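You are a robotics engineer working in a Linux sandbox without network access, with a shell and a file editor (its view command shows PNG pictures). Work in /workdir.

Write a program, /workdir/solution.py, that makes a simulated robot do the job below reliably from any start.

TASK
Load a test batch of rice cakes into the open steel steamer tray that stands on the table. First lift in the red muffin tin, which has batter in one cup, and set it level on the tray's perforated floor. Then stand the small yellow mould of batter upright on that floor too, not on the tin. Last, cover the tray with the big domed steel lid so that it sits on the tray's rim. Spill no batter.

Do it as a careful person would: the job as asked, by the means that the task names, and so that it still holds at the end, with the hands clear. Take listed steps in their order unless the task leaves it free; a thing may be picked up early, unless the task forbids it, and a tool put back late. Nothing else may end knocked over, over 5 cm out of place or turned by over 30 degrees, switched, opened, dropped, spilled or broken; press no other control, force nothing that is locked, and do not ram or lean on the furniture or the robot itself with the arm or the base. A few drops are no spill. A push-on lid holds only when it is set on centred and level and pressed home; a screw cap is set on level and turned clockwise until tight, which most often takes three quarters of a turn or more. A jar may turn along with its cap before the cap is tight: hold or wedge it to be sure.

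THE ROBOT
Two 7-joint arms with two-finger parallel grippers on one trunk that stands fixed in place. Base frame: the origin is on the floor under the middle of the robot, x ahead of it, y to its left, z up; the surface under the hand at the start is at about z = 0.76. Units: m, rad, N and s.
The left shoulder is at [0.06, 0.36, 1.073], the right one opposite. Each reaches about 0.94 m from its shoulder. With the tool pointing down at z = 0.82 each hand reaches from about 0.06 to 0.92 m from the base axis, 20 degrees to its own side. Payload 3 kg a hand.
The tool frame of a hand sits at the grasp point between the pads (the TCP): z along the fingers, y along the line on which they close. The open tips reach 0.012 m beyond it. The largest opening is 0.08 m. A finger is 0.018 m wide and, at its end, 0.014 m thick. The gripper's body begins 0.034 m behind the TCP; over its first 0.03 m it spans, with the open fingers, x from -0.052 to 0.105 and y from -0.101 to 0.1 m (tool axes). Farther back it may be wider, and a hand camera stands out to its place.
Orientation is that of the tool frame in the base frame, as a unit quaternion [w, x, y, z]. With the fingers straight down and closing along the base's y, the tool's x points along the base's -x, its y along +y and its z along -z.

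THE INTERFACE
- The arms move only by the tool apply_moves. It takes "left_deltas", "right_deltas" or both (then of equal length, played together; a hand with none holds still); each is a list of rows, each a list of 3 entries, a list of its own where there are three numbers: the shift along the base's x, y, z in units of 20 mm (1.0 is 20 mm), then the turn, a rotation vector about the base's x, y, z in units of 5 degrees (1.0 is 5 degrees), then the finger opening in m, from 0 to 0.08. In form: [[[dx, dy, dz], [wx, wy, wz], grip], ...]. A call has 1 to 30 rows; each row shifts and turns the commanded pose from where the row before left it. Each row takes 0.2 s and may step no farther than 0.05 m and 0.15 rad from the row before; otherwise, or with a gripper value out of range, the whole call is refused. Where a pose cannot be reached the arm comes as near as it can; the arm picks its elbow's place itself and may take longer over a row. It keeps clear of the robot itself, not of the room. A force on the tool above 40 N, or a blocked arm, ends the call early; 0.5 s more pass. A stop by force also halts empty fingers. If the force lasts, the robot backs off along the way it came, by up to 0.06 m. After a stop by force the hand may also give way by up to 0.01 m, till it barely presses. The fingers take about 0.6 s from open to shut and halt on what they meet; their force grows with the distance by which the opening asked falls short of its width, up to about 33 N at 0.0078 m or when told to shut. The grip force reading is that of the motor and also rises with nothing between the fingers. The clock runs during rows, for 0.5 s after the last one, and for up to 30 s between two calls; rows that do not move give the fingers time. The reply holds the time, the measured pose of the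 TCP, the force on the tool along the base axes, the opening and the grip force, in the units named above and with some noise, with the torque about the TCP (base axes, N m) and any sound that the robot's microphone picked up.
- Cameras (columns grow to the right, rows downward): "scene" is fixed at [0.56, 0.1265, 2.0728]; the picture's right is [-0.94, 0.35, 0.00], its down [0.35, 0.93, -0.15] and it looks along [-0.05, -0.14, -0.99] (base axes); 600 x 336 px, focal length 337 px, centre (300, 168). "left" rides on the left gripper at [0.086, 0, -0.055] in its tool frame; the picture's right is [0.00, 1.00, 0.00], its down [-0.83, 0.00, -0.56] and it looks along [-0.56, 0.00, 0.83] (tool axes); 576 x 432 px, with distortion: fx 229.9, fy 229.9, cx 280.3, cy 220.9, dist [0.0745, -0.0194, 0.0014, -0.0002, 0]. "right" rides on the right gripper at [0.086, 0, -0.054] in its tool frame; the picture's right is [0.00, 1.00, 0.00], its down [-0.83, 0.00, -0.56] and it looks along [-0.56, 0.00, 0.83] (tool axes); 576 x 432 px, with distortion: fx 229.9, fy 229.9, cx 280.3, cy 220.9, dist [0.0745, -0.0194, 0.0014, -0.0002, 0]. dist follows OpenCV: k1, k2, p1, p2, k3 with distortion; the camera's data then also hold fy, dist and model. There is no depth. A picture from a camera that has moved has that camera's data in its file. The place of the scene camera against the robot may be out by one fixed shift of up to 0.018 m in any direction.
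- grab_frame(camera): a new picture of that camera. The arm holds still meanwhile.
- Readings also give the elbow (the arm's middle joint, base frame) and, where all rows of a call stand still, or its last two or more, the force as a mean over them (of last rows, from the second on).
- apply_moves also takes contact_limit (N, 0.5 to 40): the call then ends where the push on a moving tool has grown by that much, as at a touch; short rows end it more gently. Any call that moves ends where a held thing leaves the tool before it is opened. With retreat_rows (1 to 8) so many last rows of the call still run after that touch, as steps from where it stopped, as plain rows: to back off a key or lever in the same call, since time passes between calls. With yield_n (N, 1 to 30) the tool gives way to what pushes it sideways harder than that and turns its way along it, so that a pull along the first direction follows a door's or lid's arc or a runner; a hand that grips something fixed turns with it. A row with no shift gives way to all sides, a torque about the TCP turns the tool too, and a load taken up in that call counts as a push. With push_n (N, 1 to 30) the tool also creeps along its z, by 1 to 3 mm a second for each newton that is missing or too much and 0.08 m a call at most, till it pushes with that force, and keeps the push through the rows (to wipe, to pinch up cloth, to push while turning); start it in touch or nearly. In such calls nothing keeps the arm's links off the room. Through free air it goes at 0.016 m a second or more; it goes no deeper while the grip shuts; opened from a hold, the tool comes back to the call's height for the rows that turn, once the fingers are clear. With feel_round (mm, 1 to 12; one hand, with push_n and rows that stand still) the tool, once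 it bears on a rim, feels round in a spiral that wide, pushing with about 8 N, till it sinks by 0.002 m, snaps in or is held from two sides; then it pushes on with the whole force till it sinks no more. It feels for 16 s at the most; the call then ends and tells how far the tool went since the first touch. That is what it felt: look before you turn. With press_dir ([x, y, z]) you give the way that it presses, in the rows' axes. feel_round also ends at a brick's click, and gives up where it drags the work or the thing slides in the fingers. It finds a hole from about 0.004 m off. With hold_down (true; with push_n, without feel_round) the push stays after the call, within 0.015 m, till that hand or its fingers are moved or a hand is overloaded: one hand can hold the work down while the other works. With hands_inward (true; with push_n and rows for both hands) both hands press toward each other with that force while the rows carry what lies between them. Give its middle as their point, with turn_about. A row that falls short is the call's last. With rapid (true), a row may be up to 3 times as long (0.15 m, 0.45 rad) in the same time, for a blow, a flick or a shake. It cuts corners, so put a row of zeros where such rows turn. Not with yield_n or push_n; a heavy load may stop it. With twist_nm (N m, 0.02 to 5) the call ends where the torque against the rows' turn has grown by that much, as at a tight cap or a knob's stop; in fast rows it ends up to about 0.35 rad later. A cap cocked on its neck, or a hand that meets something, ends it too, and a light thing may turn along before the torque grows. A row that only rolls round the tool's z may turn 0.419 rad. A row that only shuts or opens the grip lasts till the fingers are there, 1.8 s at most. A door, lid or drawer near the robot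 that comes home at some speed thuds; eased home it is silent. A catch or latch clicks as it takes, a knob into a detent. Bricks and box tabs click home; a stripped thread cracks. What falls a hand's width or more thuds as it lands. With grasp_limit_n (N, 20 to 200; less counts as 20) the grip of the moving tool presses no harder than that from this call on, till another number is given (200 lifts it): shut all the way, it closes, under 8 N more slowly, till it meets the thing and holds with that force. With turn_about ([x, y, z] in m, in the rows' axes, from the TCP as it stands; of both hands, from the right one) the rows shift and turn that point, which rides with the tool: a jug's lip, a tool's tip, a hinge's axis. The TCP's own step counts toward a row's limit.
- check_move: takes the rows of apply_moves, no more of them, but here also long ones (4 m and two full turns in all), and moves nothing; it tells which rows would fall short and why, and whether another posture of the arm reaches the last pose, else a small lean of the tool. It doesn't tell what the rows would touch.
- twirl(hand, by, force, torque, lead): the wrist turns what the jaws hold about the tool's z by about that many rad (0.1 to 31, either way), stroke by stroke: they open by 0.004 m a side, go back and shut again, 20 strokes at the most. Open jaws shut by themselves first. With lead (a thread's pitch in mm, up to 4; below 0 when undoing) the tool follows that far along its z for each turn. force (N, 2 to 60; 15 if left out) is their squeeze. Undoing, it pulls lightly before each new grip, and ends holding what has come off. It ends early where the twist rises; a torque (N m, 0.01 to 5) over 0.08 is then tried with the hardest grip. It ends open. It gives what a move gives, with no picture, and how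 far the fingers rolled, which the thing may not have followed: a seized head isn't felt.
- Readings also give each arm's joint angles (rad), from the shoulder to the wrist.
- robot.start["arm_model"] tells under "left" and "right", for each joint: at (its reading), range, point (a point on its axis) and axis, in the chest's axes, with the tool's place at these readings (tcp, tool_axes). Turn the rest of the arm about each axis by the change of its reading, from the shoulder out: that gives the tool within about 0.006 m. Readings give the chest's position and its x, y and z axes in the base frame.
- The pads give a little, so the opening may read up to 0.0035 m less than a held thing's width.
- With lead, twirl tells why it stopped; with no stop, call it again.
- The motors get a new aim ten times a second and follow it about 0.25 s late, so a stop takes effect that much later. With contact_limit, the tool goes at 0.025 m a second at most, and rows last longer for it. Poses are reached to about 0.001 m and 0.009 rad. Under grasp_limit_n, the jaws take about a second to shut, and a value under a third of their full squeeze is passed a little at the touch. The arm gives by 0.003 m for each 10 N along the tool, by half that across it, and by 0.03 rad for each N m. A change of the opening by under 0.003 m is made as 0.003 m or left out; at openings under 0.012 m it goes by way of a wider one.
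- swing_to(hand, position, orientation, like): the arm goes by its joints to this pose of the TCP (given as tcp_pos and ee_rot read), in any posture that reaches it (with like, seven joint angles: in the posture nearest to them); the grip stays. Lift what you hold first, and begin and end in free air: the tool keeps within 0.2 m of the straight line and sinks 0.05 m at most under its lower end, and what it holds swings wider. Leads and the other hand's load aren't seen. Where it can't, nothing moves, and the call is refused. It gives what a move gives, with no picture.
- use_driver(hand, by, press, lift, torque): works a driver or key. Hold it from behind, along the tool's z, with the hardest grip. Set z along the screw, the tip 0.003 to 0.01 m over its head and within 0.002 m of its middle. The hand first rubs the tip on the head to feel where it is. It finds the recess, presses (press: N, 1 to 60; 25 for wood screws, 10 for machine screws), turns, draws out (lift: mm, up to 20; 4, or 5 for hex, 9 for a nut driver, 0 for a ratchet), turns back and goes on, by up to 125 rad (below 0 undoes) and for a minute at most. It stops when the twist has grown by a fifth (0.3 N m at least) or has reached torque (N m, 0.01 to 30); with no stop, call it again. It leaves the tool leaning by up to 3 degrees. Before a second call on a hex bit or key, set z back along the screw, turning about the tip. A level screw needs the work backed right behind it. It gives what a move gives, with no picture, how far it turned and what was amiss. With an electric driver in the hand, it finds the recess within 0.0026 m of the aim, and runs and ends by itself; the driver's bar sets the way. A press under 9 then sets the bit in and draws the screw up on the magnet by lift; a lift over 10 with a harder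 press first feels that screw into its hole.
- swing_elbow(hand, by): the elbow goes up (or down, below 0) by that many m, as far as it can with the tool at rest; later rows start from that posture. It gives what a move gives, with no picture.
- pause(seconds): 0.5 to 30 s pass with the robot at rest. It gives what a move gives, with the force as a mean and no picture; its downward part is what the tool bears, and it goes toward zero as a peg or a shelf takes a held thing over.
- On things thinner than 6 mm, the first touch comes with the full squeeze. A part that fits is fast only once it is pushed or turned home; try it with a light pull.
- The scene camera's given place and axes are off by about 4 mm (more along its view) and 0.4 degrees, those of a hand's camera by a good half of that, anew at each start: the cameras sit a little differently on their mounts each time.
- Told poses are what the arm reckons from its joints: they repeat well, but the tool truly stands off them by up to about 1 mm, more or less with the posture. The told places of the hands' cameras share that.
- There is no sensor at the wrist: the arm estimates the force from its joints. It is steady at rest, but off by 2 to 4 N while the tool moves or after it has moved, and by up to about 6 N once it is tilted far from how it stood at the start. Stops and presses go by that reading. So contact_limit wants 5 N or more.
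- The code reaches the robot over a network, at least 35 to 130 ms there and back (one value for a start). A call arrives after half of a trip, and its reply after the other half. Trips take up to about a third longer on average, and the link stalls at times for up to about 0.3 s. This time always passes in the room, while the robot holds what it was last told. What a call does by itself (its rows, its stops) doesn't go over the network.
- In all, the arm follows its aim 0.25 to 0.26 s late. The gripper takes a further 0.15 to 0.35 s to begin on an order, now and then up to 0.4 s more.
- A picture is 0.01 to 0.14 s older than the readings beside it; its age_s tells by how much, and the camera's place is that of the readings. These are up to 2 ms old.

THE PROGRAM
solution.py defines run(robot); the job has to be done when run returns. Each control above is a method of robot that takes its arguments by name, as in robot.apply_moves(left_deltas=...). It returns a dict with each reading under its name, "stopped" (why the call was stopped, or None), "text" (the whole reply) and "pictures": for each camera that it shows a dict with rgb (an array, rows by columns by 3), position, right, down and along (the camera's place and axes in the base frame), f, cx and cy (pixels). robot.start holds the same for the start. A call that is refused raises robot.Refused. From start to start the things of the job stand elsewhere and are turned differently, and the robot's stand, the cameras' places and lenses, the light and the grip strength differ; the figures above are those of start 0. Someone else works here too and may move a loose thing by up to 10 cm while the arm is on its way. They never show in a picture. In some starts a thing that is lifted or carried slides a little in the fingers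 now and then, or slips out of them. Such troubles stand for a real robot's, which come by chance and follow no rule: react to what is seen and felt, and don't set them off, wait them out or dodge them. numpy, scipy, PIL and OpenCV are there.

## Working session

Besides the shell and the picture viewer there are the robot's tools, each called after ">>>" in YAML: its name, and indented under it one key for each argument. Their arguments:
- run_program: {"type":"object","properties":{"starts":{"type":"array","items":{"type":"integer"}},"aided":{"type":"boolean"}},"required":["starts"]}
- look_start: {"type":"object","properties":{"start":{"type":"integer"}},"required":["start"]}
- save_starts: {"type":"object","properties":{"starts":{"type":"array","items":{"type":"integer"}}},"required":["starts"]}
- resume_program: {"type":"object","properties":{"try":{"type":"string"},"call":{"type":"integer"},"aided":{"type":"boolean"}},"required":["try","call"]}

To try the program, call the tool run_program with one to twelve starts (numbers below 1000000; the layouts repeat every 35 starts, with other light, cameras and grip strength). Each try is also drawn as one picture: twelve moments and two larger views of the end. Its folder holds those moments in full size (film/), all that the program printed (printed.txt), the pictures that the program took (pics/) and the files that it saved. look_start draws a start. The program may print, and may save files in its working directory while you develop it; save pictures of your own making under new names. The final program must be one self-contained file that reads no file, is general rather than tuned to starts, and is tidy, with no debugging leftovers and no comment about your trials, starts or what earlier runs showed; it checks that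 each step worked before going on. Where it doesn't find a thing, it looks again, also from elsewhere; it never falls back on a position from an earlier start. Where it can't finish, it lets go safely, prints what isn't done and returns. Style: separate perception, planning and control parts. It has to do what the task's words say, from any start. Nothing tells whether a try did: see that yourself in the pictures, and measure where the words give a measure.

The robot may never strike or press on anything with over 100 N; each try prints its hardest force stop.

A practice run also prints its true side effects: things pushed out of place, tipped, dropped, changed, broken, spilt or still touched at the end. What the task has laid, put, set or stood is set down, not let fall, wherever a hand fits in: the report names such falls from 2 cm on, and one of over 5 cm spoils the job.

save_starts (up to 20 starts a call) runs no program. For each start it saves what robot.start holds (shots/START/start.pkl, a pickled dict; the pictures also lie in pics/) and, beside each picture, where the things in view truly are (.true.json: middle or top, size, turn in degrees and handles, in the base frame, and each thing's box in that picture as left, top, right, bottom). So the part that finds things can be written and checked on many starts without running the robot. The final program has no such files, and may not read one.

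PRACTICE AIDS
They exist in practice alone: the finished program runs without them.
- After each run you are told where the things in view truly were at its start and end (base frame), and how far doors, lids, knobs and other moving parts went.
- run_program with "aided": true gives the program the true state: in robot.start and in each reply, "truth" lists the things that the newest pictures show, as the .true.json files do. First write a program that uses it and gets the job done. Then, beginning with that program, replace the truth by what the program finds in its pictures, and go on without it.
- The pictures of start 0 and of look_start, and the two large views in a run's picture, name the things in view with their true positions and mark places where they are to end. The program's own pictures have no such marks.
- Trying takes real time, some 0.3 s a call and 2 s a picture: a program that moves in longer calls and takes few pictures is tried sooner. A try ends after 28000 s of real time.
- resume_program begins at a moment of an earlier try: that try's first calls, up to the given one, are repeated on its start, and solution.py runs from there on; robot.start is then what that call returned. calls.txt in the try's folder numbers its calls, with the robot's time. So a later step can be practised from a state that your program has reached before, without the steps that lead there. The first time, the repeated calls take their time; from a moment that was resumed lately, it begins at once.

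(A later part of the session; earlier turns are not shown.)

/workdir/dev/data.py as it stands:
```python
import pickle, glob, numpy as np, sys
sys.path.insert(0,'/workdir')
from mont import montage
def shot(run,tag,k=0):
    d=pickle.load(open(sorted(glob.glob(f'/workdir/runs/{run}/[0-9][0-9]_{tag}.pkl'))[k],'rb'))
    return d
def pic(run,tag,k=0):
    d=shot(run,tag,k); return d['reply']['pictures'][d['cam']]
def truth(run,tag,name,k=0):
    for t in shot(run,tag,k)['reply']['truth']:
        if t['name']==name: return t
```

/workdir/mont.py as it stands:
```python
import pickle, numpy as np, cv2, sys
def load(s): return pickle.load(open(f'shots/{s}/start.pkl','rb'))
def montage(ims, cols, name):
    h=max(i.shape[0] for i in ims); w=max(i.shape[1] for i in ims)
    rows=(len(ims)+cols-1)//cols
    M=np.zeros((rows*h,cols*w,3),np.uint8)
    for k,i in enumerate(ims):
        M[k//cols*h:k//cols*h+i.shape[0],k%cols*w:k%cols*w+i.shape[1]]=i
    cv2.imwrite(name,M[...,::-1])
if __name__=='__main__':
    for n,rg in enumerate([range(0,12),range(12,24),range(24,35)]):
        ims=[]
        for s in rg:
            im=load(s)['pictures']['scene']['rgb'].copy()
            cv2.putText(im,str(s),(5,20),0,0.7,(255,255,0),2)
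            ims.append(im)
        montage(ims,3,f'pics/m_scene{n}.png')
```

View /workdir/pics/a.png

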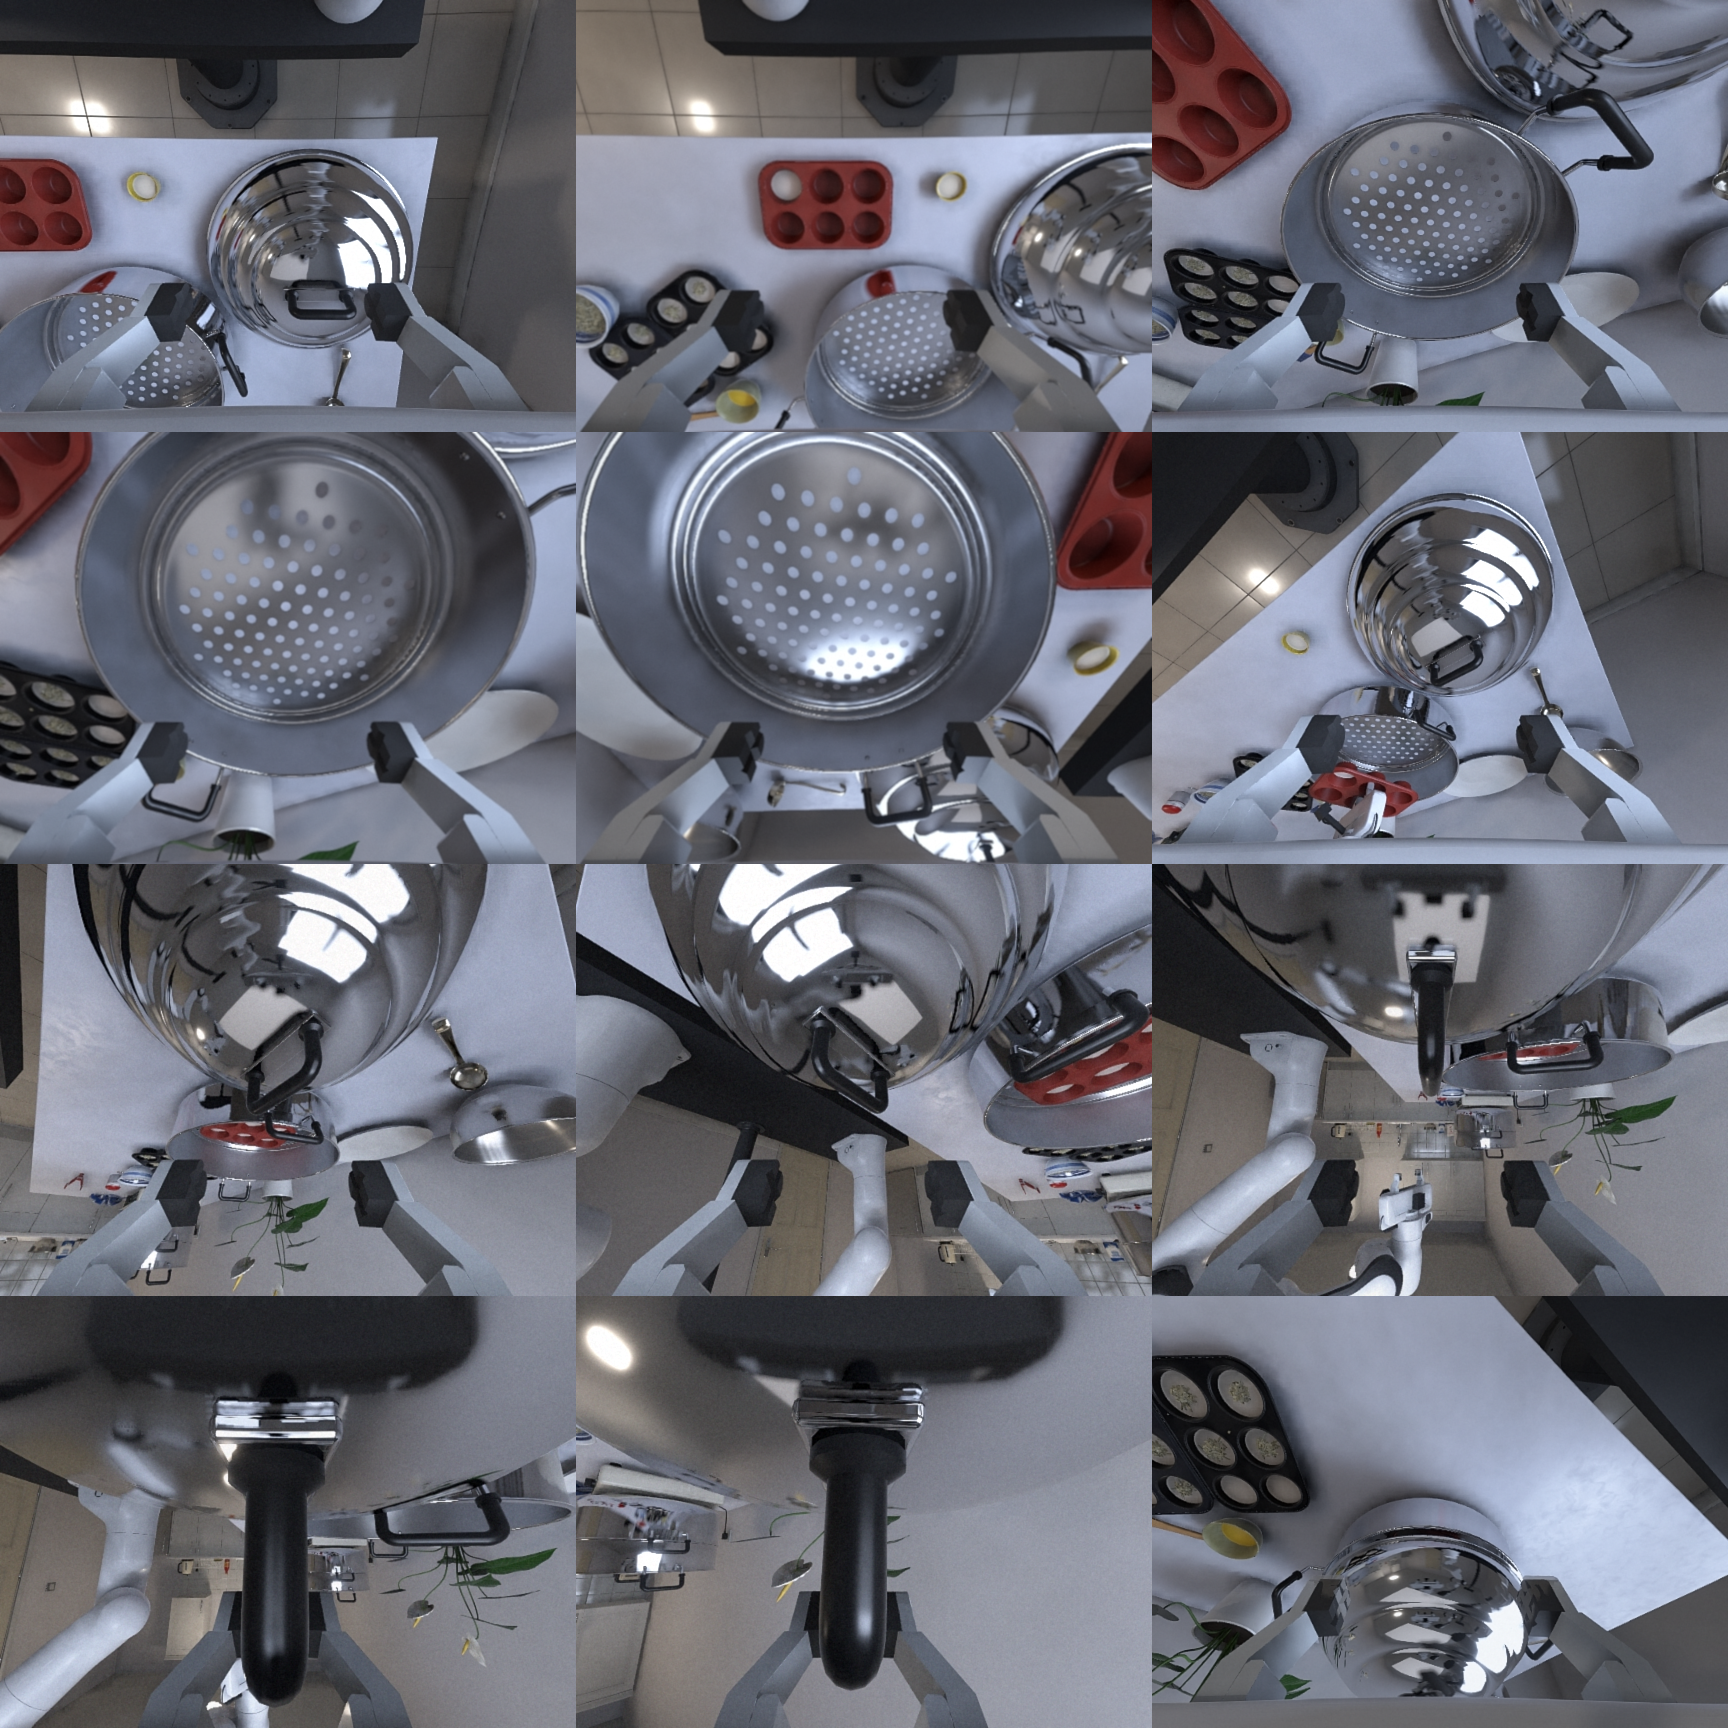

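```bash
cd /workdir; mkdir -p src; cat > src/0_head.py <<'E'
"""Load the steamer tray: muffin tin in, mould in, lid on.

The file has five parts: geometry and the shapes of the things, perception,
planning, control of the arms, and the job that ties them together.
Lengths are in metres and angles in radians, all in the base frame.
"""
from dataclasses import dataclass

import cv2
import numpy as np
from scipy import ndimage, optimize, spatial
from scipy.spatial.transform import Rotation

# ----------------------------------------------------------------------------
# Geometry and the shapes of the things
# ----------------------------------------------------------------------------

UP = np.array([0.0, 0.0, 1.0])
TOOL_DOWN = np.diag([-1.0, 1.0, -1.0])
TABLE_Z = 0.76

# Steamer tray. Its frame lies in the middle of the floor, x toward a handle.
FLOOR_Z = TABLE_Z + 0.003
RIM_Z = TABLE_Z + 0.124
RIM_RADIUS = 0.226
FLOOR_RADIUS = 0.200
HOLE_PITCH = 0.0327
HOLE_RADIUS = 0.0075
HOLE_FIELD_RADIUS = 0.172
TRAY_HANDLE_REACH = 0.279
TRAY_HANDLE_HALF = 0.055
TRAY_HANDLE_Z = TABLE_Z + 0.170

# Muffin tin. Its frame lies in the middle of its underside, x along its length.
TIN_HALF = np.array([0.134, 0.093])
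TIN_CORNER = 0.043
TIN_HEIGHT = 0.028

# Mould. Its frame lies in the middle of its underside.
MOULD_RADIUS = 0.0285
MOULD_FOOT_RADIUS = 0.020
MOULD_HEIGHT = 0.029

# Lid. Its frame lies in the middle of the handle's bar, x along the bar.
LID_RADIUS = 0.226
LID_DEPTH = 0.218
SKIRT_HEIGHT = 0.014
BAR_RADIUS = 0.0062
BAR_HALF = 0.042
BAR_BEND = 0.014
LEG_LENGTH = 0.038


def heading(angle):
    """The level unit vector at this angle from the base's x."""
    return np.stack([np.cos(angle), np.sin(angle), np.zeros_like(angle)], axis=-1)


def bearing(vector):
    return float(np.arctan2(vector[1], vector[0]))


def wrap(angle):
    return (angle + np.pi) % (2 * np.pi) - np.pi


def unit(vectors):
    return vectors / np.maximum(np.linalg.norm(vectors, axis=-1, keepdims=True), 1e-9)


def rotation(vector):
    return Rotation.from_rotvec(vector).as_matrix()


def at_height(point, z):
    return np.array([point[0], point[1], z])


def level_distance(a, b):
    return np.linalg.norm((np.asarray(a) - b)[..., :2], axis=-1)


@dataclass(frozen=True)
class Pose:
    p: np.ndarray
    R: np.ndarray

    @staticmethod
    def level(point, yaw=0.0):
        return Pose(np.asarray(point, float), rotation(yaw * UP))

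    @property
    def yaw(self):
        return bearing(self.R[:, 0])

    @property
    def tilt(self):
        return float(np.arccos(np.clip(self.R[2, 2], -1, 1)))

    def apply(self, points):
        return np.asarray(points, float) @ self.R.T + self.p

    def __matmul__(self, other):
        return Pose(self.apply(other.p), self.R @ other.R)

    def inverse(self):
        return Pose(-self.R.T @ self.p, self.R.T)

    def shifted(self, shift):
        return Pose(self.p + shift, self.R)

    def at_height(self, z):
        return Pose(at_height(self.p, z), self.R)

    def nudged(self, step):
        """Shifted by step[:3] and turned by step[3:], both in its own axes."""
        return self @ Pose(step[:3], rotation(step[3:]))

    def step_to(self, other):
        """The shift and the rotation vector, in base axes, that lead to other."""
        return other.p - self.p, Rotation.from_matrix(other.R @ self.R.T).as_rotvec()


def tray_handles(tray):
    """Points along both handles of the tray, from the wall out to the grips."""
    root = np.array([RIM_RADIUS, 0.6 * TRAY_HANDLE_HALF, RIM_Z - FLOOR_Z - 0.02])
    corner = np.array([TRAY_HANDLE_REACH, TRAY_HANDLE_HALF, TRAY_HANDLE_Z - FLOOR_Z])
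    quarter = np.vstack([np.linspace(root, corner, 6), np.linspace(corner, corner * [1, 0, 1], 4)])
    return tray.apply(np.vstack([quarter * [sx, sy, 1] for sx in (1, -1) for sy in (1, -1)]))


E
cat > src/1_view.py <<'E'
# ----------------------------------------------------------------------------
# Perception
# ----------------------------------------------------------------------------

class View:
    """One picture with its camera's geometry.

    mount_error is the estimated error of the camera's told pose; hidden lists
    the corners of solids, such as the fingers, that stand in the picture.
    """

    def __init__(self, name, picture, mount_error=np.zeros(6), hidden=()):
        self.name = name
        self.rgb = np.asarray(picture["rgb"], np.float32)
        axes = np.column_stack([picture["right"], picture["down"], picture["along"]])
        self.told = Pose(np.array(picture["position"], float), Rotation.from_matrix(axes).as_matrix())
        self.pose = self.told.nudged(mount_error)
        self.focal = np.array([picture["f"], picture.get("fy", picture["f"])], float)
        self.centre = np.array([picture["cx"], picture["cy"]], float)
        self.distortion = np.array(picture.get("dist", np.zeros(5)), float)
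        self.clear = np.ones(self.rgb.shape[:2], np.float32)
        for corners in hidden:
            hull = cv2.convexHull(np.int32(self.project(corners, self.told)))
            cv2.fillConvexPoly(self.clear, hull, 0.0)

    def project(self, points, pose=None):
        """Pixels of points; those far outside the field of view land off the picture."""
        pose = pose or self.pose
        local = (np.asarray(points) - pose.p) @ pose.R
        depth = np.maximum(local[..., 2], 1e-6)
        x, y = local[..., 0] / depth, local[..., 1] / depth
        k1, k2, p1, p2, k3 = self.distortion
        r2 = np.minimum(x * x + y * y, 3.0)
        gain = 1 + r2 * (k1 + r2 * (k2 + r2 * k3))
        u = x * gain + 2 * p1 * x * y + p2 * (r2 + 2 * x * x)
        v = y * gain + 2 * p2 * x * y + p1 * (r2 + 2 * y * y)
        return np.clip(np.stack([u, v], axis=-1) * self.focal + self.centre, -5e3, 5e3)

    @staticmethod
    def sample(image, pixels):
        """The image's values at pixels; 0 off the picture."""
        return ndimage.map_coordinates(image, [pixels[..., 1], pixels[..., 0]], order=1)

    def sees(self, points):
        return self.sample(self.clear, self.project(points)) > 0.99

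    def from_above(self, image, grid):
        """The image as it falls on a level grid, and where the grid is in view."""
        pixels = self.project(grid.points).astype(np.float32)
        seen = cv2.remap(self.clear, pixels, None, cv2.INTER_LINEAR) > 0.99
        return cv2.remap(image, pixels, None, cv2.INTER_LINEAR, borderMode=cv2.BORDER_REPLICATE), seen

    def brightness(self):
        return np.log(self.rgb.mean(axis=2) + 12.0)

    def redness(self):
        red, green, blue = np.moveaxis(np.log(self.rgb + 15.0), 2, 0)
        return red - np.maximum(green, blue)

    def yellowness(self):
        red, green, blue = np.moveaxis(np.log(self.rgb + 15.0), 2, 0)
        return np.minimum(red, green) - blue


class Grid:
    """A level raster: over the whole work space, or round a point."""

    def __init__(self, z, cell, around=None, reach=0.0):
        low, high = ((0.1, -0.85), (1.2, 0.85)) if around is None else (around[:2] - reach, around[:2] + reach)
        x, y = np.meshgrid(np.arange(low[0], high[0], cell), np.arange(low[1], high[1], cell), indexing="ij")
        self.cell = cell
        self.points = np.stack([x, y, np.full_like(x, z)], axis=-1)

    def offsets(self, reach):
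        """The level offsets of a square kernel's cells from its middle."""
        count = int(np.ceil(reach / self.cell))
        return np.moveaxis(np.mgrid[-count:count + 1, -count:count + 1], 0, -1) * self.cell

    def ring_mean(self, image, inner, outer):
        radius = np.linalg.norm(self.offsets(outer), axis=-1)
        kernel = np.float32((radius >= inner) & (radius <= outer))
        return cv2.filter2D(image, -1, kernel / kernel.sum())

    def beside(self, image, offset):
        """For each cell, the image's value at this offset from it."""
        shift = np.float32([[1, 0, -offset[1] / self.cell], [0, 1, -offset[0] / self.cell]])
        return cv2.warpAffine(image, shift, image.shape[::-1])

    def peaks(self, score, floor, apart):
        """The cells of the local maxima above floor, the highest first."""
        size = 2 * int(apart / self.cell) + 1
        cells = np.argwhere((score > floor) & (score == ndimage.maximum_filter(score, size)))
        return cells[np.argsort(-score[tuple(cells.T)])]


def peak_offset(before, peak, after):
    """Where a parabola through three samples has its top, relative to the middle one."""
    return np.clip(0.5 * (after - before) / np.maximum(2 * peak - before - after, 1e-9), -0.5, 0.5)


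E
cat > src/2_tray.py <<'E'
# --- The tray: its floor is a hexagonal lattice of holes ---

def hole_lattice():
    i, j = np.mgrid[-7:8, -7:8].reshape(2, -1)
    points = HOLE_PITCH * (np.outer(i, heading(0.0)) + np.outer(j, heading(np.pi / 3)))
    return points[np.linalg.norm(points, axis=1) < HOLE_FIELD_RADIUS]


HOLES = hole_lattice()


def find_spots(view):
    """The middles of all round spots of a hole's size on the plane of the tray's floor."""
    grid = Grid(FLOOR_Z, 0.0015)
    image, seen = view.from_above(np.log(view.rgb + 12.0), grid)
    zones = ((0.0, 0.8 * HOLE_RADIUS), (1.3 * HOLE_RADIUS, 1.8 * HOLE_RADIUS))
    means = [grid.ring_mean(image, *zone) for zone in zones]
    spread = sum(grid.ring_mean(image ** 2, *zone) - mean ** 2 for zone, mean in zip(zones, means))
    contrast = np.linalg.norm(means[0] - means[1], axis=2)
    evenness = contrast / np.sqrt(np.maximum(spread.sum(axis=2), 0) + 0.002)
    usable = ndimage.binary_erosion(seen, iterations=9)
    i, j = grid.peaks(np.where(usable & (evenness > 1.2), contrast, 0), 0.05, HOLE_RADIUS).T
    spots = grid.points[i, j]
    spots[:, 0] += grid.cell * peak_offset(contrast[i - 1, j], contrast[i, j], contrast[i + 1, j])
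    spots[:, 1] += grid.cell * peak_offset(contrast[i, j - 1], contrast[i, j], contrast[i, j + 1])
    return spots


def match_holes(tray, spots, within):
    """Pairs the spots with the tray's holes; gives the holes, in its frame, and the spots."""
    distance, index = spatial.cKDTree(tray.apply(HOLES)).query(spots)
    return HOLES[index[distance < within]], spots[distance < within]


def align_level(local, measured):
    """The level pose that carries the local points best onto the measured ones."""
    a, b = local - local.mean(axis=0), measured - measured.mean(axis=0)
    turn = rotation(np.arctan2(np.cross(a, b)[:, 2].sum(), (a * b).sum()) * UP)
    return Pose(measured.mean(axis=0) - turn @ local.mean(axis=0), turn)


def rim_support(view, edges, centre):
    """The share of the tray's rim, were it round this centre, that lies on an edge."""
    outward = heading(np.linspace(0, 2 * np.pi, 90, endpoint=False))
    rim = at_height(centre, RIM_Z) + (RIM_RADIUS - 0.003) * outward
    return np.mean(np.clip(view.sample(edges, view.project(rim)) / 0.08, 0, 1) * view.sees(rim))


def find_tray(view):
    """The tray's pose (its yaw only up to 60 degrees), and the holes with their pixels."""
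    spots = find_spots(view)
    apart = spots[:, None] - spots[None]
    links = np.abs(np.linalg.norm(apart, axis=2) - HOLE_PITCH) < 0.003
    regular = links.sum(axis=1) >= 2
    if regular.sum() < 12:
        return None
    crowd = (np.linalg.norm(apart, axis=2) < 3 * HOLE_PITCH) @ links.sum(axis=1)
    seed = np.argmax(crowd * links.sum(axis=1))
    near = links & (np.linalg.norm(apart[seed], axis=1) < HOLE_FIELD_RADIUS)
    yaw = np.angle(np.exp(6j * np.arctan2(apart[near][:, 1], apart[near][:, 0])).sum()) / 6
    tray = Pose.level(spots[seed], yaw)
    for _ in range(2):
        holes, matched = match_holes(tray, spots, 0.005)
        if len(holes) < 8:
            return None
        tray = align_level(holes, matched)

    # Any hole could be the middle one: the field's extent and the rim decide.
    edges = ndimage.maximum_filter(ndimage.gaussian_gradient_magnitude(view.brightness(), 0.8), 3)
    options = [Pose(centre, tray.R) for centre in tray.apply(HOLES)]
    tray = max(options, key=lambda option: len(match_holes(option, spots, 0.003)[0])
               + 20 * rim_support(view, edges, option.p))
    holes, matched = match_holes(tray, spots, 0.003)
    if len(holes) < 15:
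        return None
    return TraySighting(align_level(holes, matched), view, holes, view.project(matched))


@dataclass(frozen=True)
class TraySighting:
    pose: Pose
    view: View
    holes: np.ndarray
    pixels: np.ndarray

    def holes_in(self, tray):
        """The seen holes in the frame of a slightly different estimate of the tray."""
        return HOLES[spatial.cKDTree(tray.apply(HOLES)).query(self.pose.apply(self.holes))[1]]


def calibrate(sightings):
    """Fits the tray's pose and each hand camera's mount error to several sightings."""
    guess = sightings[-1].pose
    holes = [sighting.holes_in(guess) for sighting in sightings]
    mount_sigma = np.repeat([0.0015, 0.0025], 3)
    reading_sigma = np.repeat([0.0004, 0.0006], 3)

    def unpack(x):
        tray = guess.nudged(np.array([x[0], x[1], 0, 0, 0, x[2]]) * 0.01)
        errors = x[3:].reshape(-1, 6)
        return tray, {"left": errors[0] * mount_sigma, "right": errors[1] * mount_sigma}, errors[2:] * reading_sigma

    def residuals(x):
        tray, mounts, readings = unpack(x)
        parts = [x[3:]]
        for sighting, local, reading in zip(sightings, holes, readings):
            camera = sighting.view.told.nudged(mounts[sighting.view.name] + reading)
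            miss = (sighting.view.project(tray.apply(local), camera) - sighting.pixels).ravel() / 0.3
            parts.append(miss / (1 + miss ** 2 / 4) ** 0.25)
        return np.concatenate(parts)

    return unpack(optimize.least_squares(residuals, np.zeros(15 + 6 * len(sightings))).x)[:2]


def turn_to_handles(tray, views):
    """The tray's pose turned by sixths of a turn till its x points at a black handle."""
    grip = np.linspace([TRAY_HANDLE_REACH, -0.035, 0], [TRAY_HANDLE_REACH, 0.035, 0], 9)
    grips = np.vstack([grip, -grip]) + (TRAY_HANDLE_Z - FLOOR_Z) * UP
    options = [Pose(tray.p, tray.R @ rotation(k * np.pi / 3 * UP)) for k in range(3)]
    return max(options, key=lambda option: sum(
        dark_bar_score(view, view.brightness(), option.apply(grips), option.R[:, 1]) for view in views))


def dark_bar_score(view, brightness, axis, along):
    """How much darker than both its sides a bar through these points is, on average."""
    aside = 2.0 * BAR_RADIUS * unit(np.cross(along, axis - view.pose.p))
    middle, one, other = (view.sample(brightness, view.project(axis + k * aside)) for k in (0, 1, -1))
    return np.mean(np.clip(np.minimum(one, other) - middle, -0.2, 0.5) * view.sees(axis), axis=-1)


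E
cat > dev/pv.py <<'E'
import sys, glob, pickle, json, numpy as np
sys.path.insert(0,'/workdir/dev'); sys.path.insert(0,'/workdir')
import types
S=types.ModuleType('S'); sys.modules['S']=S
exec(compile(''.join(open(f).read() for f in sorted(glob.glob('/workdir/src/[0-9]*.py'))),'all','exec'),S.__dict__)
from data import *
def hidden(last,h):
    if h=='scene' or not hasattr(S,'gripper_solids'): return ()
    q=last[h+'_ee_rot']; tool=S.Pose(np.array(last[h+'_tcp_pos']),S.Rotation.from_quat([q[1],q[2],q[3],q[0]]).as_matrix())
    return S.gripper_solids(tool,last[h+'_grip_width'])
def V(run,tag,k=0,mounts=None):
    d=shot(run,tag,k); c=d['cam']
    return S.View(c,d['reply']['pictures'][c],(mounts or {}).get(c,np.zeros(6)),hidden(d['last'],c))
def SV(s,c):
    d=pickle.load(open(f'/workdir/shots/{s}/start.pkl','rb')); return S.View(c,d['pictures'][c],np.zeros(6),hidden(d,c))
def ST(s,name):
    for c in('scene','left','right'):
        for t in json.load(open(f'/workdir/shots/{s}/pics/000_{c}.true.json'))['things']:
            if t['name']==name: return t
E
cat >> src/1_view.py <<'E'
def gripper_solids(tool, opening):
    """The corners of the two fingers and of the gripper's body, as its own camera meets them."""
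    inner = opening / 2 - 0.002
    fingers = [[(x, side * y, z) for x in (-0.011, 0.011)
                for y, z in ((inner, 0.014), (inner + 0.016, 0.014), (inner, -0.04), (inner + 0.034, -0.04))]
               for side in (1, -1)]
    body = [(x, y, z) for x in (0.0, 0.03) for y in (-0.1, 0.1) for z in (-0.032, -0.06)]
    return [tool.apply(corners) for corners in fingers + [body]]


E
cat > dev/t1.py <<'E'
from pv import *
import time
np.set_printoptions(precision=1,suppress=True,linewidth=150)
for run in ['008_start24','008_start27','008_start3']:
    c=np.array(truth(run,'surveyS','upper steamer tray')['top']); ss=[]
    for tag in ['surveyL','surveyR','surveyS','trayL','trayR0','trayR1','tinDone','mouldDone','tinOverL']:
        t=time.time(); s=S.find_tray(V(run,tag)); dt=time.time()-t
        print(run,tag,None if s is None else ((s.pose.p-c)*1000,round(np.degrees(s.pose.yaw),2),len(s.holes),round(float(np.std(s.view.project(s.pose.apply(s.holes))-s.pixels)),2)),round(dt,1))
        if tag.startswith('tray'): ss.append(s)
    tray,m=S.calibrate(ss); print('CAL',(tray.p-c)*1000,np.degrees(tray.yaw),{k:v*1000 for k,v in m.items()}, np.degrees(S.turn_to_handles(tray,[s.view for s in ss]).yaw))
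montage([np.uint8(v.rgb*(0.5+0.5*v.clear[...,None])) for v in [V('008_start24','trayR1'),V('008_start24','lidPre'),V('008_start24','lidGrip')]],3,'/workdir/pics/a.png')
E
cd dev; python3 t1.py
```

```text
008_start24 surveyL None 0.9
008_start24 surveyR (array([-8.6, -5. ,  0. ]), np.float64(-10.08), 61, 0.26) 0.8
008_start24 surveyS (array([  3.9, -15.2,  -0. ]), np.float64(-9.8), 66, 0.36) 0.8
008_start24 trayL (array([-5.7, -0.2, -0. ]), np.float64(-10.22), 91, 0.28) 0.7
008_start24 trayR0 (array([-4.6, -0.5, -0. ]), np.float64(-10.03), 86, 0.6) 0.7
008_start24 trayR1 (array([ 1.7, -4. , -0. ]), np.float64(-10.25), 80, 0.78) 0.7
008_start24 tinDone (array([-3.1, -4.1,  0. ]), np.float64(-10.04), 28, 0.92) 0.7
008_start24 mouldDone None 0.6
008_start24 tinOverL (array([-12.6,   7.2,   0. ]), np.float64(-10.14), 59, 0.11) 0.7
CAL [-1.2 -0.7 -0. ] -10.1604148125749 {'left': array([ 1. ,  2. ,  4.5, -2.6,  1.5, -0.5]), 'right': array([ 1.2,  1.7,  5.5, -0.5,  1.8,  1. ])} 109.83958518742509
008_start27 surveyL (array([ 1.1, -8.9,  0. ]), np.float64(-10.37), 27, 0.63) 0.7
008_start27 surveyR (array([-4.9, -2.8, -0. ]), np.float64(-10.18), 90, 0.29) 0.8
008_start27 surveyS (array([-4. , -8.3,  0. ]), np.float64(-9.77), 27, 0.32) 0.9
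008_start27 trayL (array([-0.6, -2.8,  0. ]), np.float64(-10.27), 27, 0.66) 0.7
008_start27 trayR0 (array([-1.2, -0.6, -0. ]), np.float64(-10.16), 85, 0.33) 0.7
008_start27 trayR1 (array([-0.7, -2.3, -0. ]), np.float64(-10.2), 87, 0.44) 0.8
008_start27 tinDone (array([ 0.7, -2.2,  0. ]), np.float64(-9.99), 24, 0.42) 0.7
008_start27 mouldDone None 0.7
008_start27 tinOverL (array([ 3.5, -6.1,  0. ]), np.float64(-10.57), 15, 0.29) 0.8
CAL [-0.7 -1.2 -0. ] -10.191794765977 {'left': array([ 0.1,  0.9,  9.2,  2.8,  1. , -0.4]), 'right': array([ 0.2,  1.1,  0.2,  0.9, -0.6,  0. ])} 109.80820523402299
008_start3 surveyL (array([-81.9, -18.4,   0. ]), np.float64(-10.16), 24, 0.58) 0.8
008_start3 surveyR (array([-9.5, -1.9, -0. ]), np.float64(-10.16), 77, 0.22) 0.8
008_start3 surveyS (array([-10.6, -14.6,   0. ]), np.float64(-9.86), 52, 0.32) 0.9
008_start3 trayL (array([ 2.5, -2.6,  0. ]), np.float64(-10.14), 29, 0.69) 0.8
008_start3 trayR0 (array([-5. ,  3.2, -0. ]), np.float64(-10.21), 85, 0.33) 0.8
008_start3 trayR1 (array([ 0.1, -4.3, -0. ]), np.float64(-10.12), 86, 0.4) 0.8
008_start3 tinDone (array([-2.8, -2. ,  0. ]), np.float64(-10.11), 25, 0.62) 0.8
008_start3 mouldDone (array([-108.8,  134.3,    0. ]), np.float64(-10.08), 15, 0.63) 0.8
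008_start3 tinOverL (array([ 4.3, -3.3,  0. ]), np.float64(-10.22), 29, 0.4) 0.7
CAL [-0.3  0.4 -0. ] -10.135777207996135 {'left': array([-0.1, -1.1,  8.4,  4. ,  0.6,  0.3]), 'right': array([ 0.2,  3.1,  2.9, -2.6, -0.4, -0.5])} 109.86422279200386
```

View /workdir/pics/a.png

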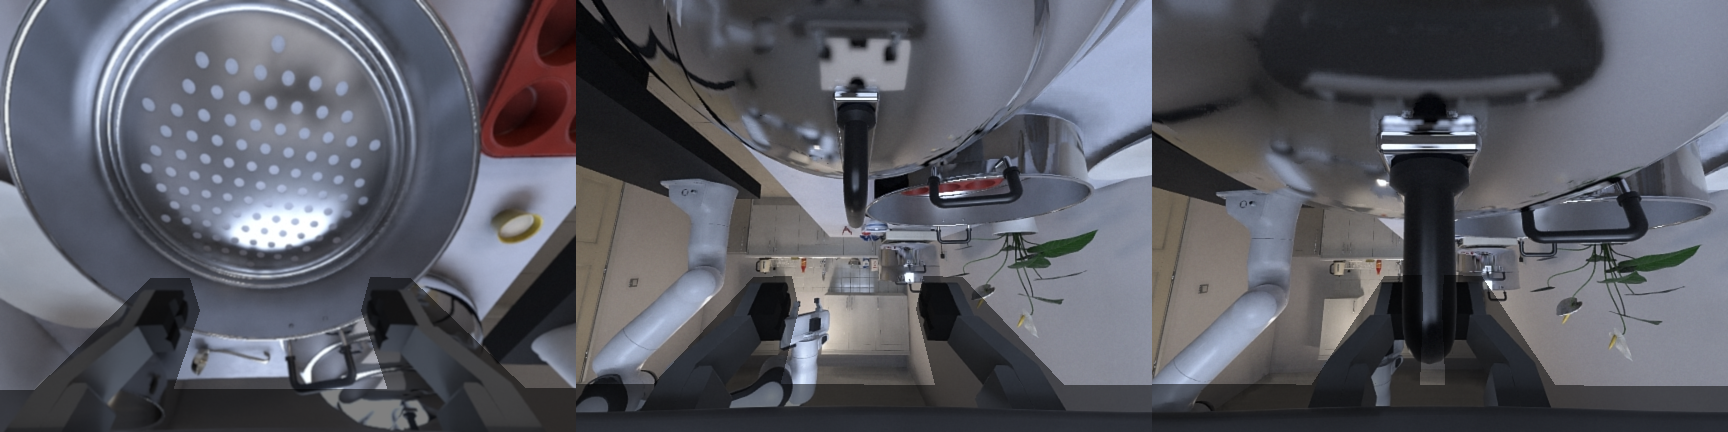

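```bash
cd /workdir && ls && ls dev src runs && cat src/0_head.py src/1_view.py
```

```text
dev
mont.py
pics
runs
shots
solution.py
src
start0
summ.py
dev:
base.py
cam.py
data.py
e1.py
e2.py
e3.py
e4.py
e5.py
kin.py
pv.py
t1.py

runs:
003_start0
004_start0
005_start0
006_start0
007_start24
007_start27
007_start3
007_start7
008_start24
008_start27
008_start3

src:
0_head.py
1_view.py
2_tray.py
"""Load the steamer tray: muffin tin in, mould in, lid on.

The file has five parts: geometry and the shapes of the things, perception,
planning, control of the arms, and the job that ties them together.
Lengths are in metres and angles in radians, all in the base frame.
"""
from dataclasses import dataclass

import cv2
import numpy as np
from scipy import ndimage, optimize, spatial
from scipy.spatial.transform import Rotation

# ----------------------------------------------------------------------------
# Geometry and the shapes of the things
# ----------------------------------------------------------------------------

UP = np.array([0.0, 0.0, 1.0])
TOOL_DOWN = np.diag([-1.0, 1.0, -1.0])
TABLE_Z = 0.76

# Steamer tray. Its frame lies in the middle of the floor, x toward a handle.
FLOOR_Z = TABLE_Z + 0.003
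RIM_Z = TABLE_Z + 0.124
RIM_RADIUS = 0.226
FLOOR_RADIUS = 0.200
HOLE_PITCH = 0.0327
HOLE_RADIUS = 0.0075
HOLE_FIELD_RADIUS = 0.172
TRAY_HANDLE_REACH = 0.279
TRAY_HANDLE_HALF = 0.055
TRAY_HANDLE_Z = TABLE_Z + 0.170

# Muffin tin. Its frame lies in the middle of its underside, x along its length.
TIN_HALF = np.array([0.134, 0.093])
TIN_CORNER = 0.043
TIN_HEIGHT = 0.028

# Mould. Its frame lies in the middle of its underside.
MOULD_RADIUS = 0.0285
MOULD_FOOT_RADIUS = 0.020
MOULD_HEIGHT = 0.029

# Lid. Its frame lies in the middle of the handle's bar, x along the bar.
LID_RADIUS = 0.226
LID_DEPTH = 0.218
SKIRT_HEIGHT = 0.014
BAR_RADIUS = 0.0062
BAR_HALF = 0.042
BAR_BEND = 0.014
LEG_LENGTH = 0.038


def heading(angle):
    """The level unit vector at this angle from the base's x."""
    return np.stack([np.cos(angle), np.sin(angle), np.zeros_like(angle)], axis=-1)


def bearing(vector):
    return float(np.arctan2(vector[1], vector[0]))


def wrap(angle):
    return (angle + np.pi) % (2 * np.pi) - np.pi


def unit(vectors):
    return vectors / np.maximum(np.linalg.norm(vectors, axis=-1, keepdims=True), 1e-9)


def rotation(vector):
    return Rotation.from_rotvec(vector).as_matrix()


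def at_height(point, z):
    return np.array([point[0], point[1], z])


def level_distance(a, b):
    return np.linalg.norm((np.asarray(a) - b)[..., :2], axis=-1)


@dataclass(frozen=True)
class Pose:
    p: np.ndarray
    R: np.ndarray

    @staticmethod
    def level(point, yaw=0.0):
        return Pose(np.asarray(point, float), rotation(yaw * UP))

    @property
    def yaw(self):
        return bearing(self.R[:, 0])

    @property
    def tilt(self):
        return float(np.arccos(np.clip(self.R[2, 2], -1, 1)))

    def apply(self, points):
        return np.asarray(points, float) @ self.R.T + self.p

    def __matmul__(self, other):
        return Pose(self.apply(other.p), self.R @ other.R)

    def inverse(self):
        return Pose(-self.R.T @ self.p, self.R.T)

    def shifted(self, shift):
        return Pose(self.p + shift, self.R)

    def at_height(self, z):
        return Pose(at_height(self.p, z), self.R)

    def nudged(self, step):
        """Shifted by step[:3] and turned by step[3:], both in its own axes."""
        return self @ Pose(step[:3], rotation(step[3:]))

    def step_to(self, other):
        """The shift and the rotation vector, in base axes, that lead to other."""
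        return other.p - self.p, Rotation.from_matrix(other.R @ self.R.T).as_rotvec()


def tray_handles(tray):
    """Points along both handles of the tray, from the wall out to the grips."""
    root = np.array([RIM_RADIUS, 0.6 * TRAY_HANDLE_HALF, RIM_Z - FLOOR_Z - 0.02])
    corner = np.array([TRAY_HANDLE_REACH, TRAY_HANDLE_HALF, TRAY_HANDLE_Z - FLOOR_Z])
    quarter = np.vstack([np.linspace(root, corner, 6), np.linspace(corner, corner * [1, 0, 1], 4)])
    return tray.apply(np.vstack([quarter * [sx, sy, 1] for sx in (1, -1) for sy in (1, -1)]))


# ----------------------------------------------------------------------------
# Perception
# ----------------------------------------------------------------------------

class View:
    """One picture with its camera's geometry.

    mount_error is the estimated error of the camera's told pose; hidden lists
    the corners of solids, such as the fingers, that stand in the picture.
    """

    def __init__(self, name, picture, mount_error=np.zeros(6), hidden=()):
        self.name = name
        self.rgb = np.asarray(picture["rgb"], np.float32)
        axes = np.column_stack([picture["right"], picture["down"], picture["along"]])
        self.told = Pose(np.array(picture["position"], float), Rotation.from_matrix(axes).as_matrix())
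        self.pose = self.told.nudged(mount_error)
        self.focal = np.array([picture["f"], picture.get("fy", picture["f"])], float)
        self.centre = np.array([picture["cx"], picture["cy"]], float)
        self.distortion = np.array(picture.get("dist", np.zeros(5)), float)
        self.clear = np.ones(self.rgb.shape[:2], np.float32)
        for corners in hidden:
            hull = cv2.convexHull(np.int32(self.project(corners, self.told)))
            cv2.fillConvexPoly(self.clear, hull, 0.0)

    def project(self, points, pose=None):
        """Pixels of points; those far outside the field of view land off the picture."""
        pose = pose or self.pose
        local = (np.asarray(points) - pose.p) @ pose.R
        depth = np.maximum(local[..., 2], 1e-6)
        x, y = local[..., 0] / depth, local[..., 1] / depth
        k1, k2, p1, p2, k3 = self.distortion
        r2 = np.minimum(x * x + y * y, 3.0)
        gain = 1 + r2 * (k1 + r2 * (k2 + r2 * k3))
        u = x * gain + 2 * p1 * x * y + p2 * (r2 + 2 * x * x)
        v = y * gain + 2 * p2 * x * y + p1 * (r2 + 2 * y * y)
        return np.clip(np.stack([u, v], axis=-1) * self.focal + self.centre, -5e3, 5e3)

    @staticmethod
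    def sample(image, pixels):
        """The image's values at pixels; 0 off the picture."""
        return ndimage.map_coordinates(image, [pixels[..., 1], pixels[..., 0]], order=1)

    def sees(self, points):
        return self.sample(self.clear, self.project(points)) > 0.99

    def from_above(self, image, grid):
        """The image as it falls on a level grid, and where the grid is in view."""
        pixels = self.project(grid.points).astype(np.float32)
        seen = cv2.remap(self.clear, pixels, None, cv2.INTER_LINEAR) > 0.99
        return cv2.remap(image, pixels, None, cv2.INTER_LINEAR, borderMode=cv2.BORDER_REPLICATE), seen

    def brightness(self):
        return np.log(self.rgb.mean(axis=2) + 12.0)

    def redness(self):
        red, green, blue = np.moveaxis(np.log(self.rgb + 15.0), 2, 0)
        return red - np.maximum(green, blue)

    def yellowness(self):
        red, green, blue = np.moveaxis(np.log(self.rgb + 15.0), 2, 0)
        return np.minimum(red, green) - blue


class Grid:
    """A level raster: over the whole work space, or round a point."""

    def __init__(self, z, cell, around=None, reach=0.0):
        low, high = ((0.1, -0.85), (1.2, 0.85)) if around is None else (around[:2] - reach, around[:2] + reach)
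        x, y = np.meshgrid(np.arange(low[0], high[0], cell), np.arange(low[1], high[1], cell), indexing="ij")
        self.cell = cell
        self.points = np.stack([x, y, np.full_like(x, z)], axis=-1)

    def offsets(self, reach):
        """The level offsets of a square kernel's cells from its middle."""
        count = int(np.ceil(reach / self.cell))
        return np.moveaxis(np.mgrid[-count:count + 1, -count:count + 1], 0, -1) * self.cell

    def ring_mean(self, image, inner, outer):
        radius = np.linalg.norm(self.offsets(outer), axis=-1)
        kernel = np.float32((radius >= inner) & (radius <= outer))
        return cv2.filter2D(image, -1, kernel / kernel.sum())

    def beside(self, image, offset):
        """For each cell, the image's value at this offset from it."""
        shift = np.float32([[1, 0, -offset[1] / self.cell], [0, 1, -offset[0] / self.cell]])
        return cv2.warpAffine(image, shift, image.shape[::-1])

    def peaks(self, score, floor, apart):
        """The cells of the local maxima above floor, the highest first."""
        size = 2 * int(apart / self.cell) + 1
        cells = np.argwhere((score > floor) & (score == ndimage.maximum_filter(score, size)))
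        return cells[np.argsort(-score[tuple(cells.T)])]


def peak_offset(before, peak, after):
    """Where a parabola through three samples has its top, relative to the middle one."""
    return np.clip(0.5 * (after - before) / np.maximum(2 * peak - before - after, 1e-9), -0.5, 0.5)


def gripper_solids(tool, opening):
    """The corners of the two fingers and of the gripper's body, as its own camera meets them."""
    inner = opening / 2 - 0.002
    fingers = [[(x, side * y, z) for x in (-0.011, 0.011)
                for y, z in ((inner, 0.014), (inner + 0.016, 0.014), (inner, -0.04), (inner + 0.034, -0.04))]
               for side in (1, -1)]
    body = [(x, y, z) for x in (0.0, 0.03) for y in (-0.1, 0.1) for z in (-0.032, -0.06)]
    return [tool.apply(corners) for corners in fingers + [body]]
```

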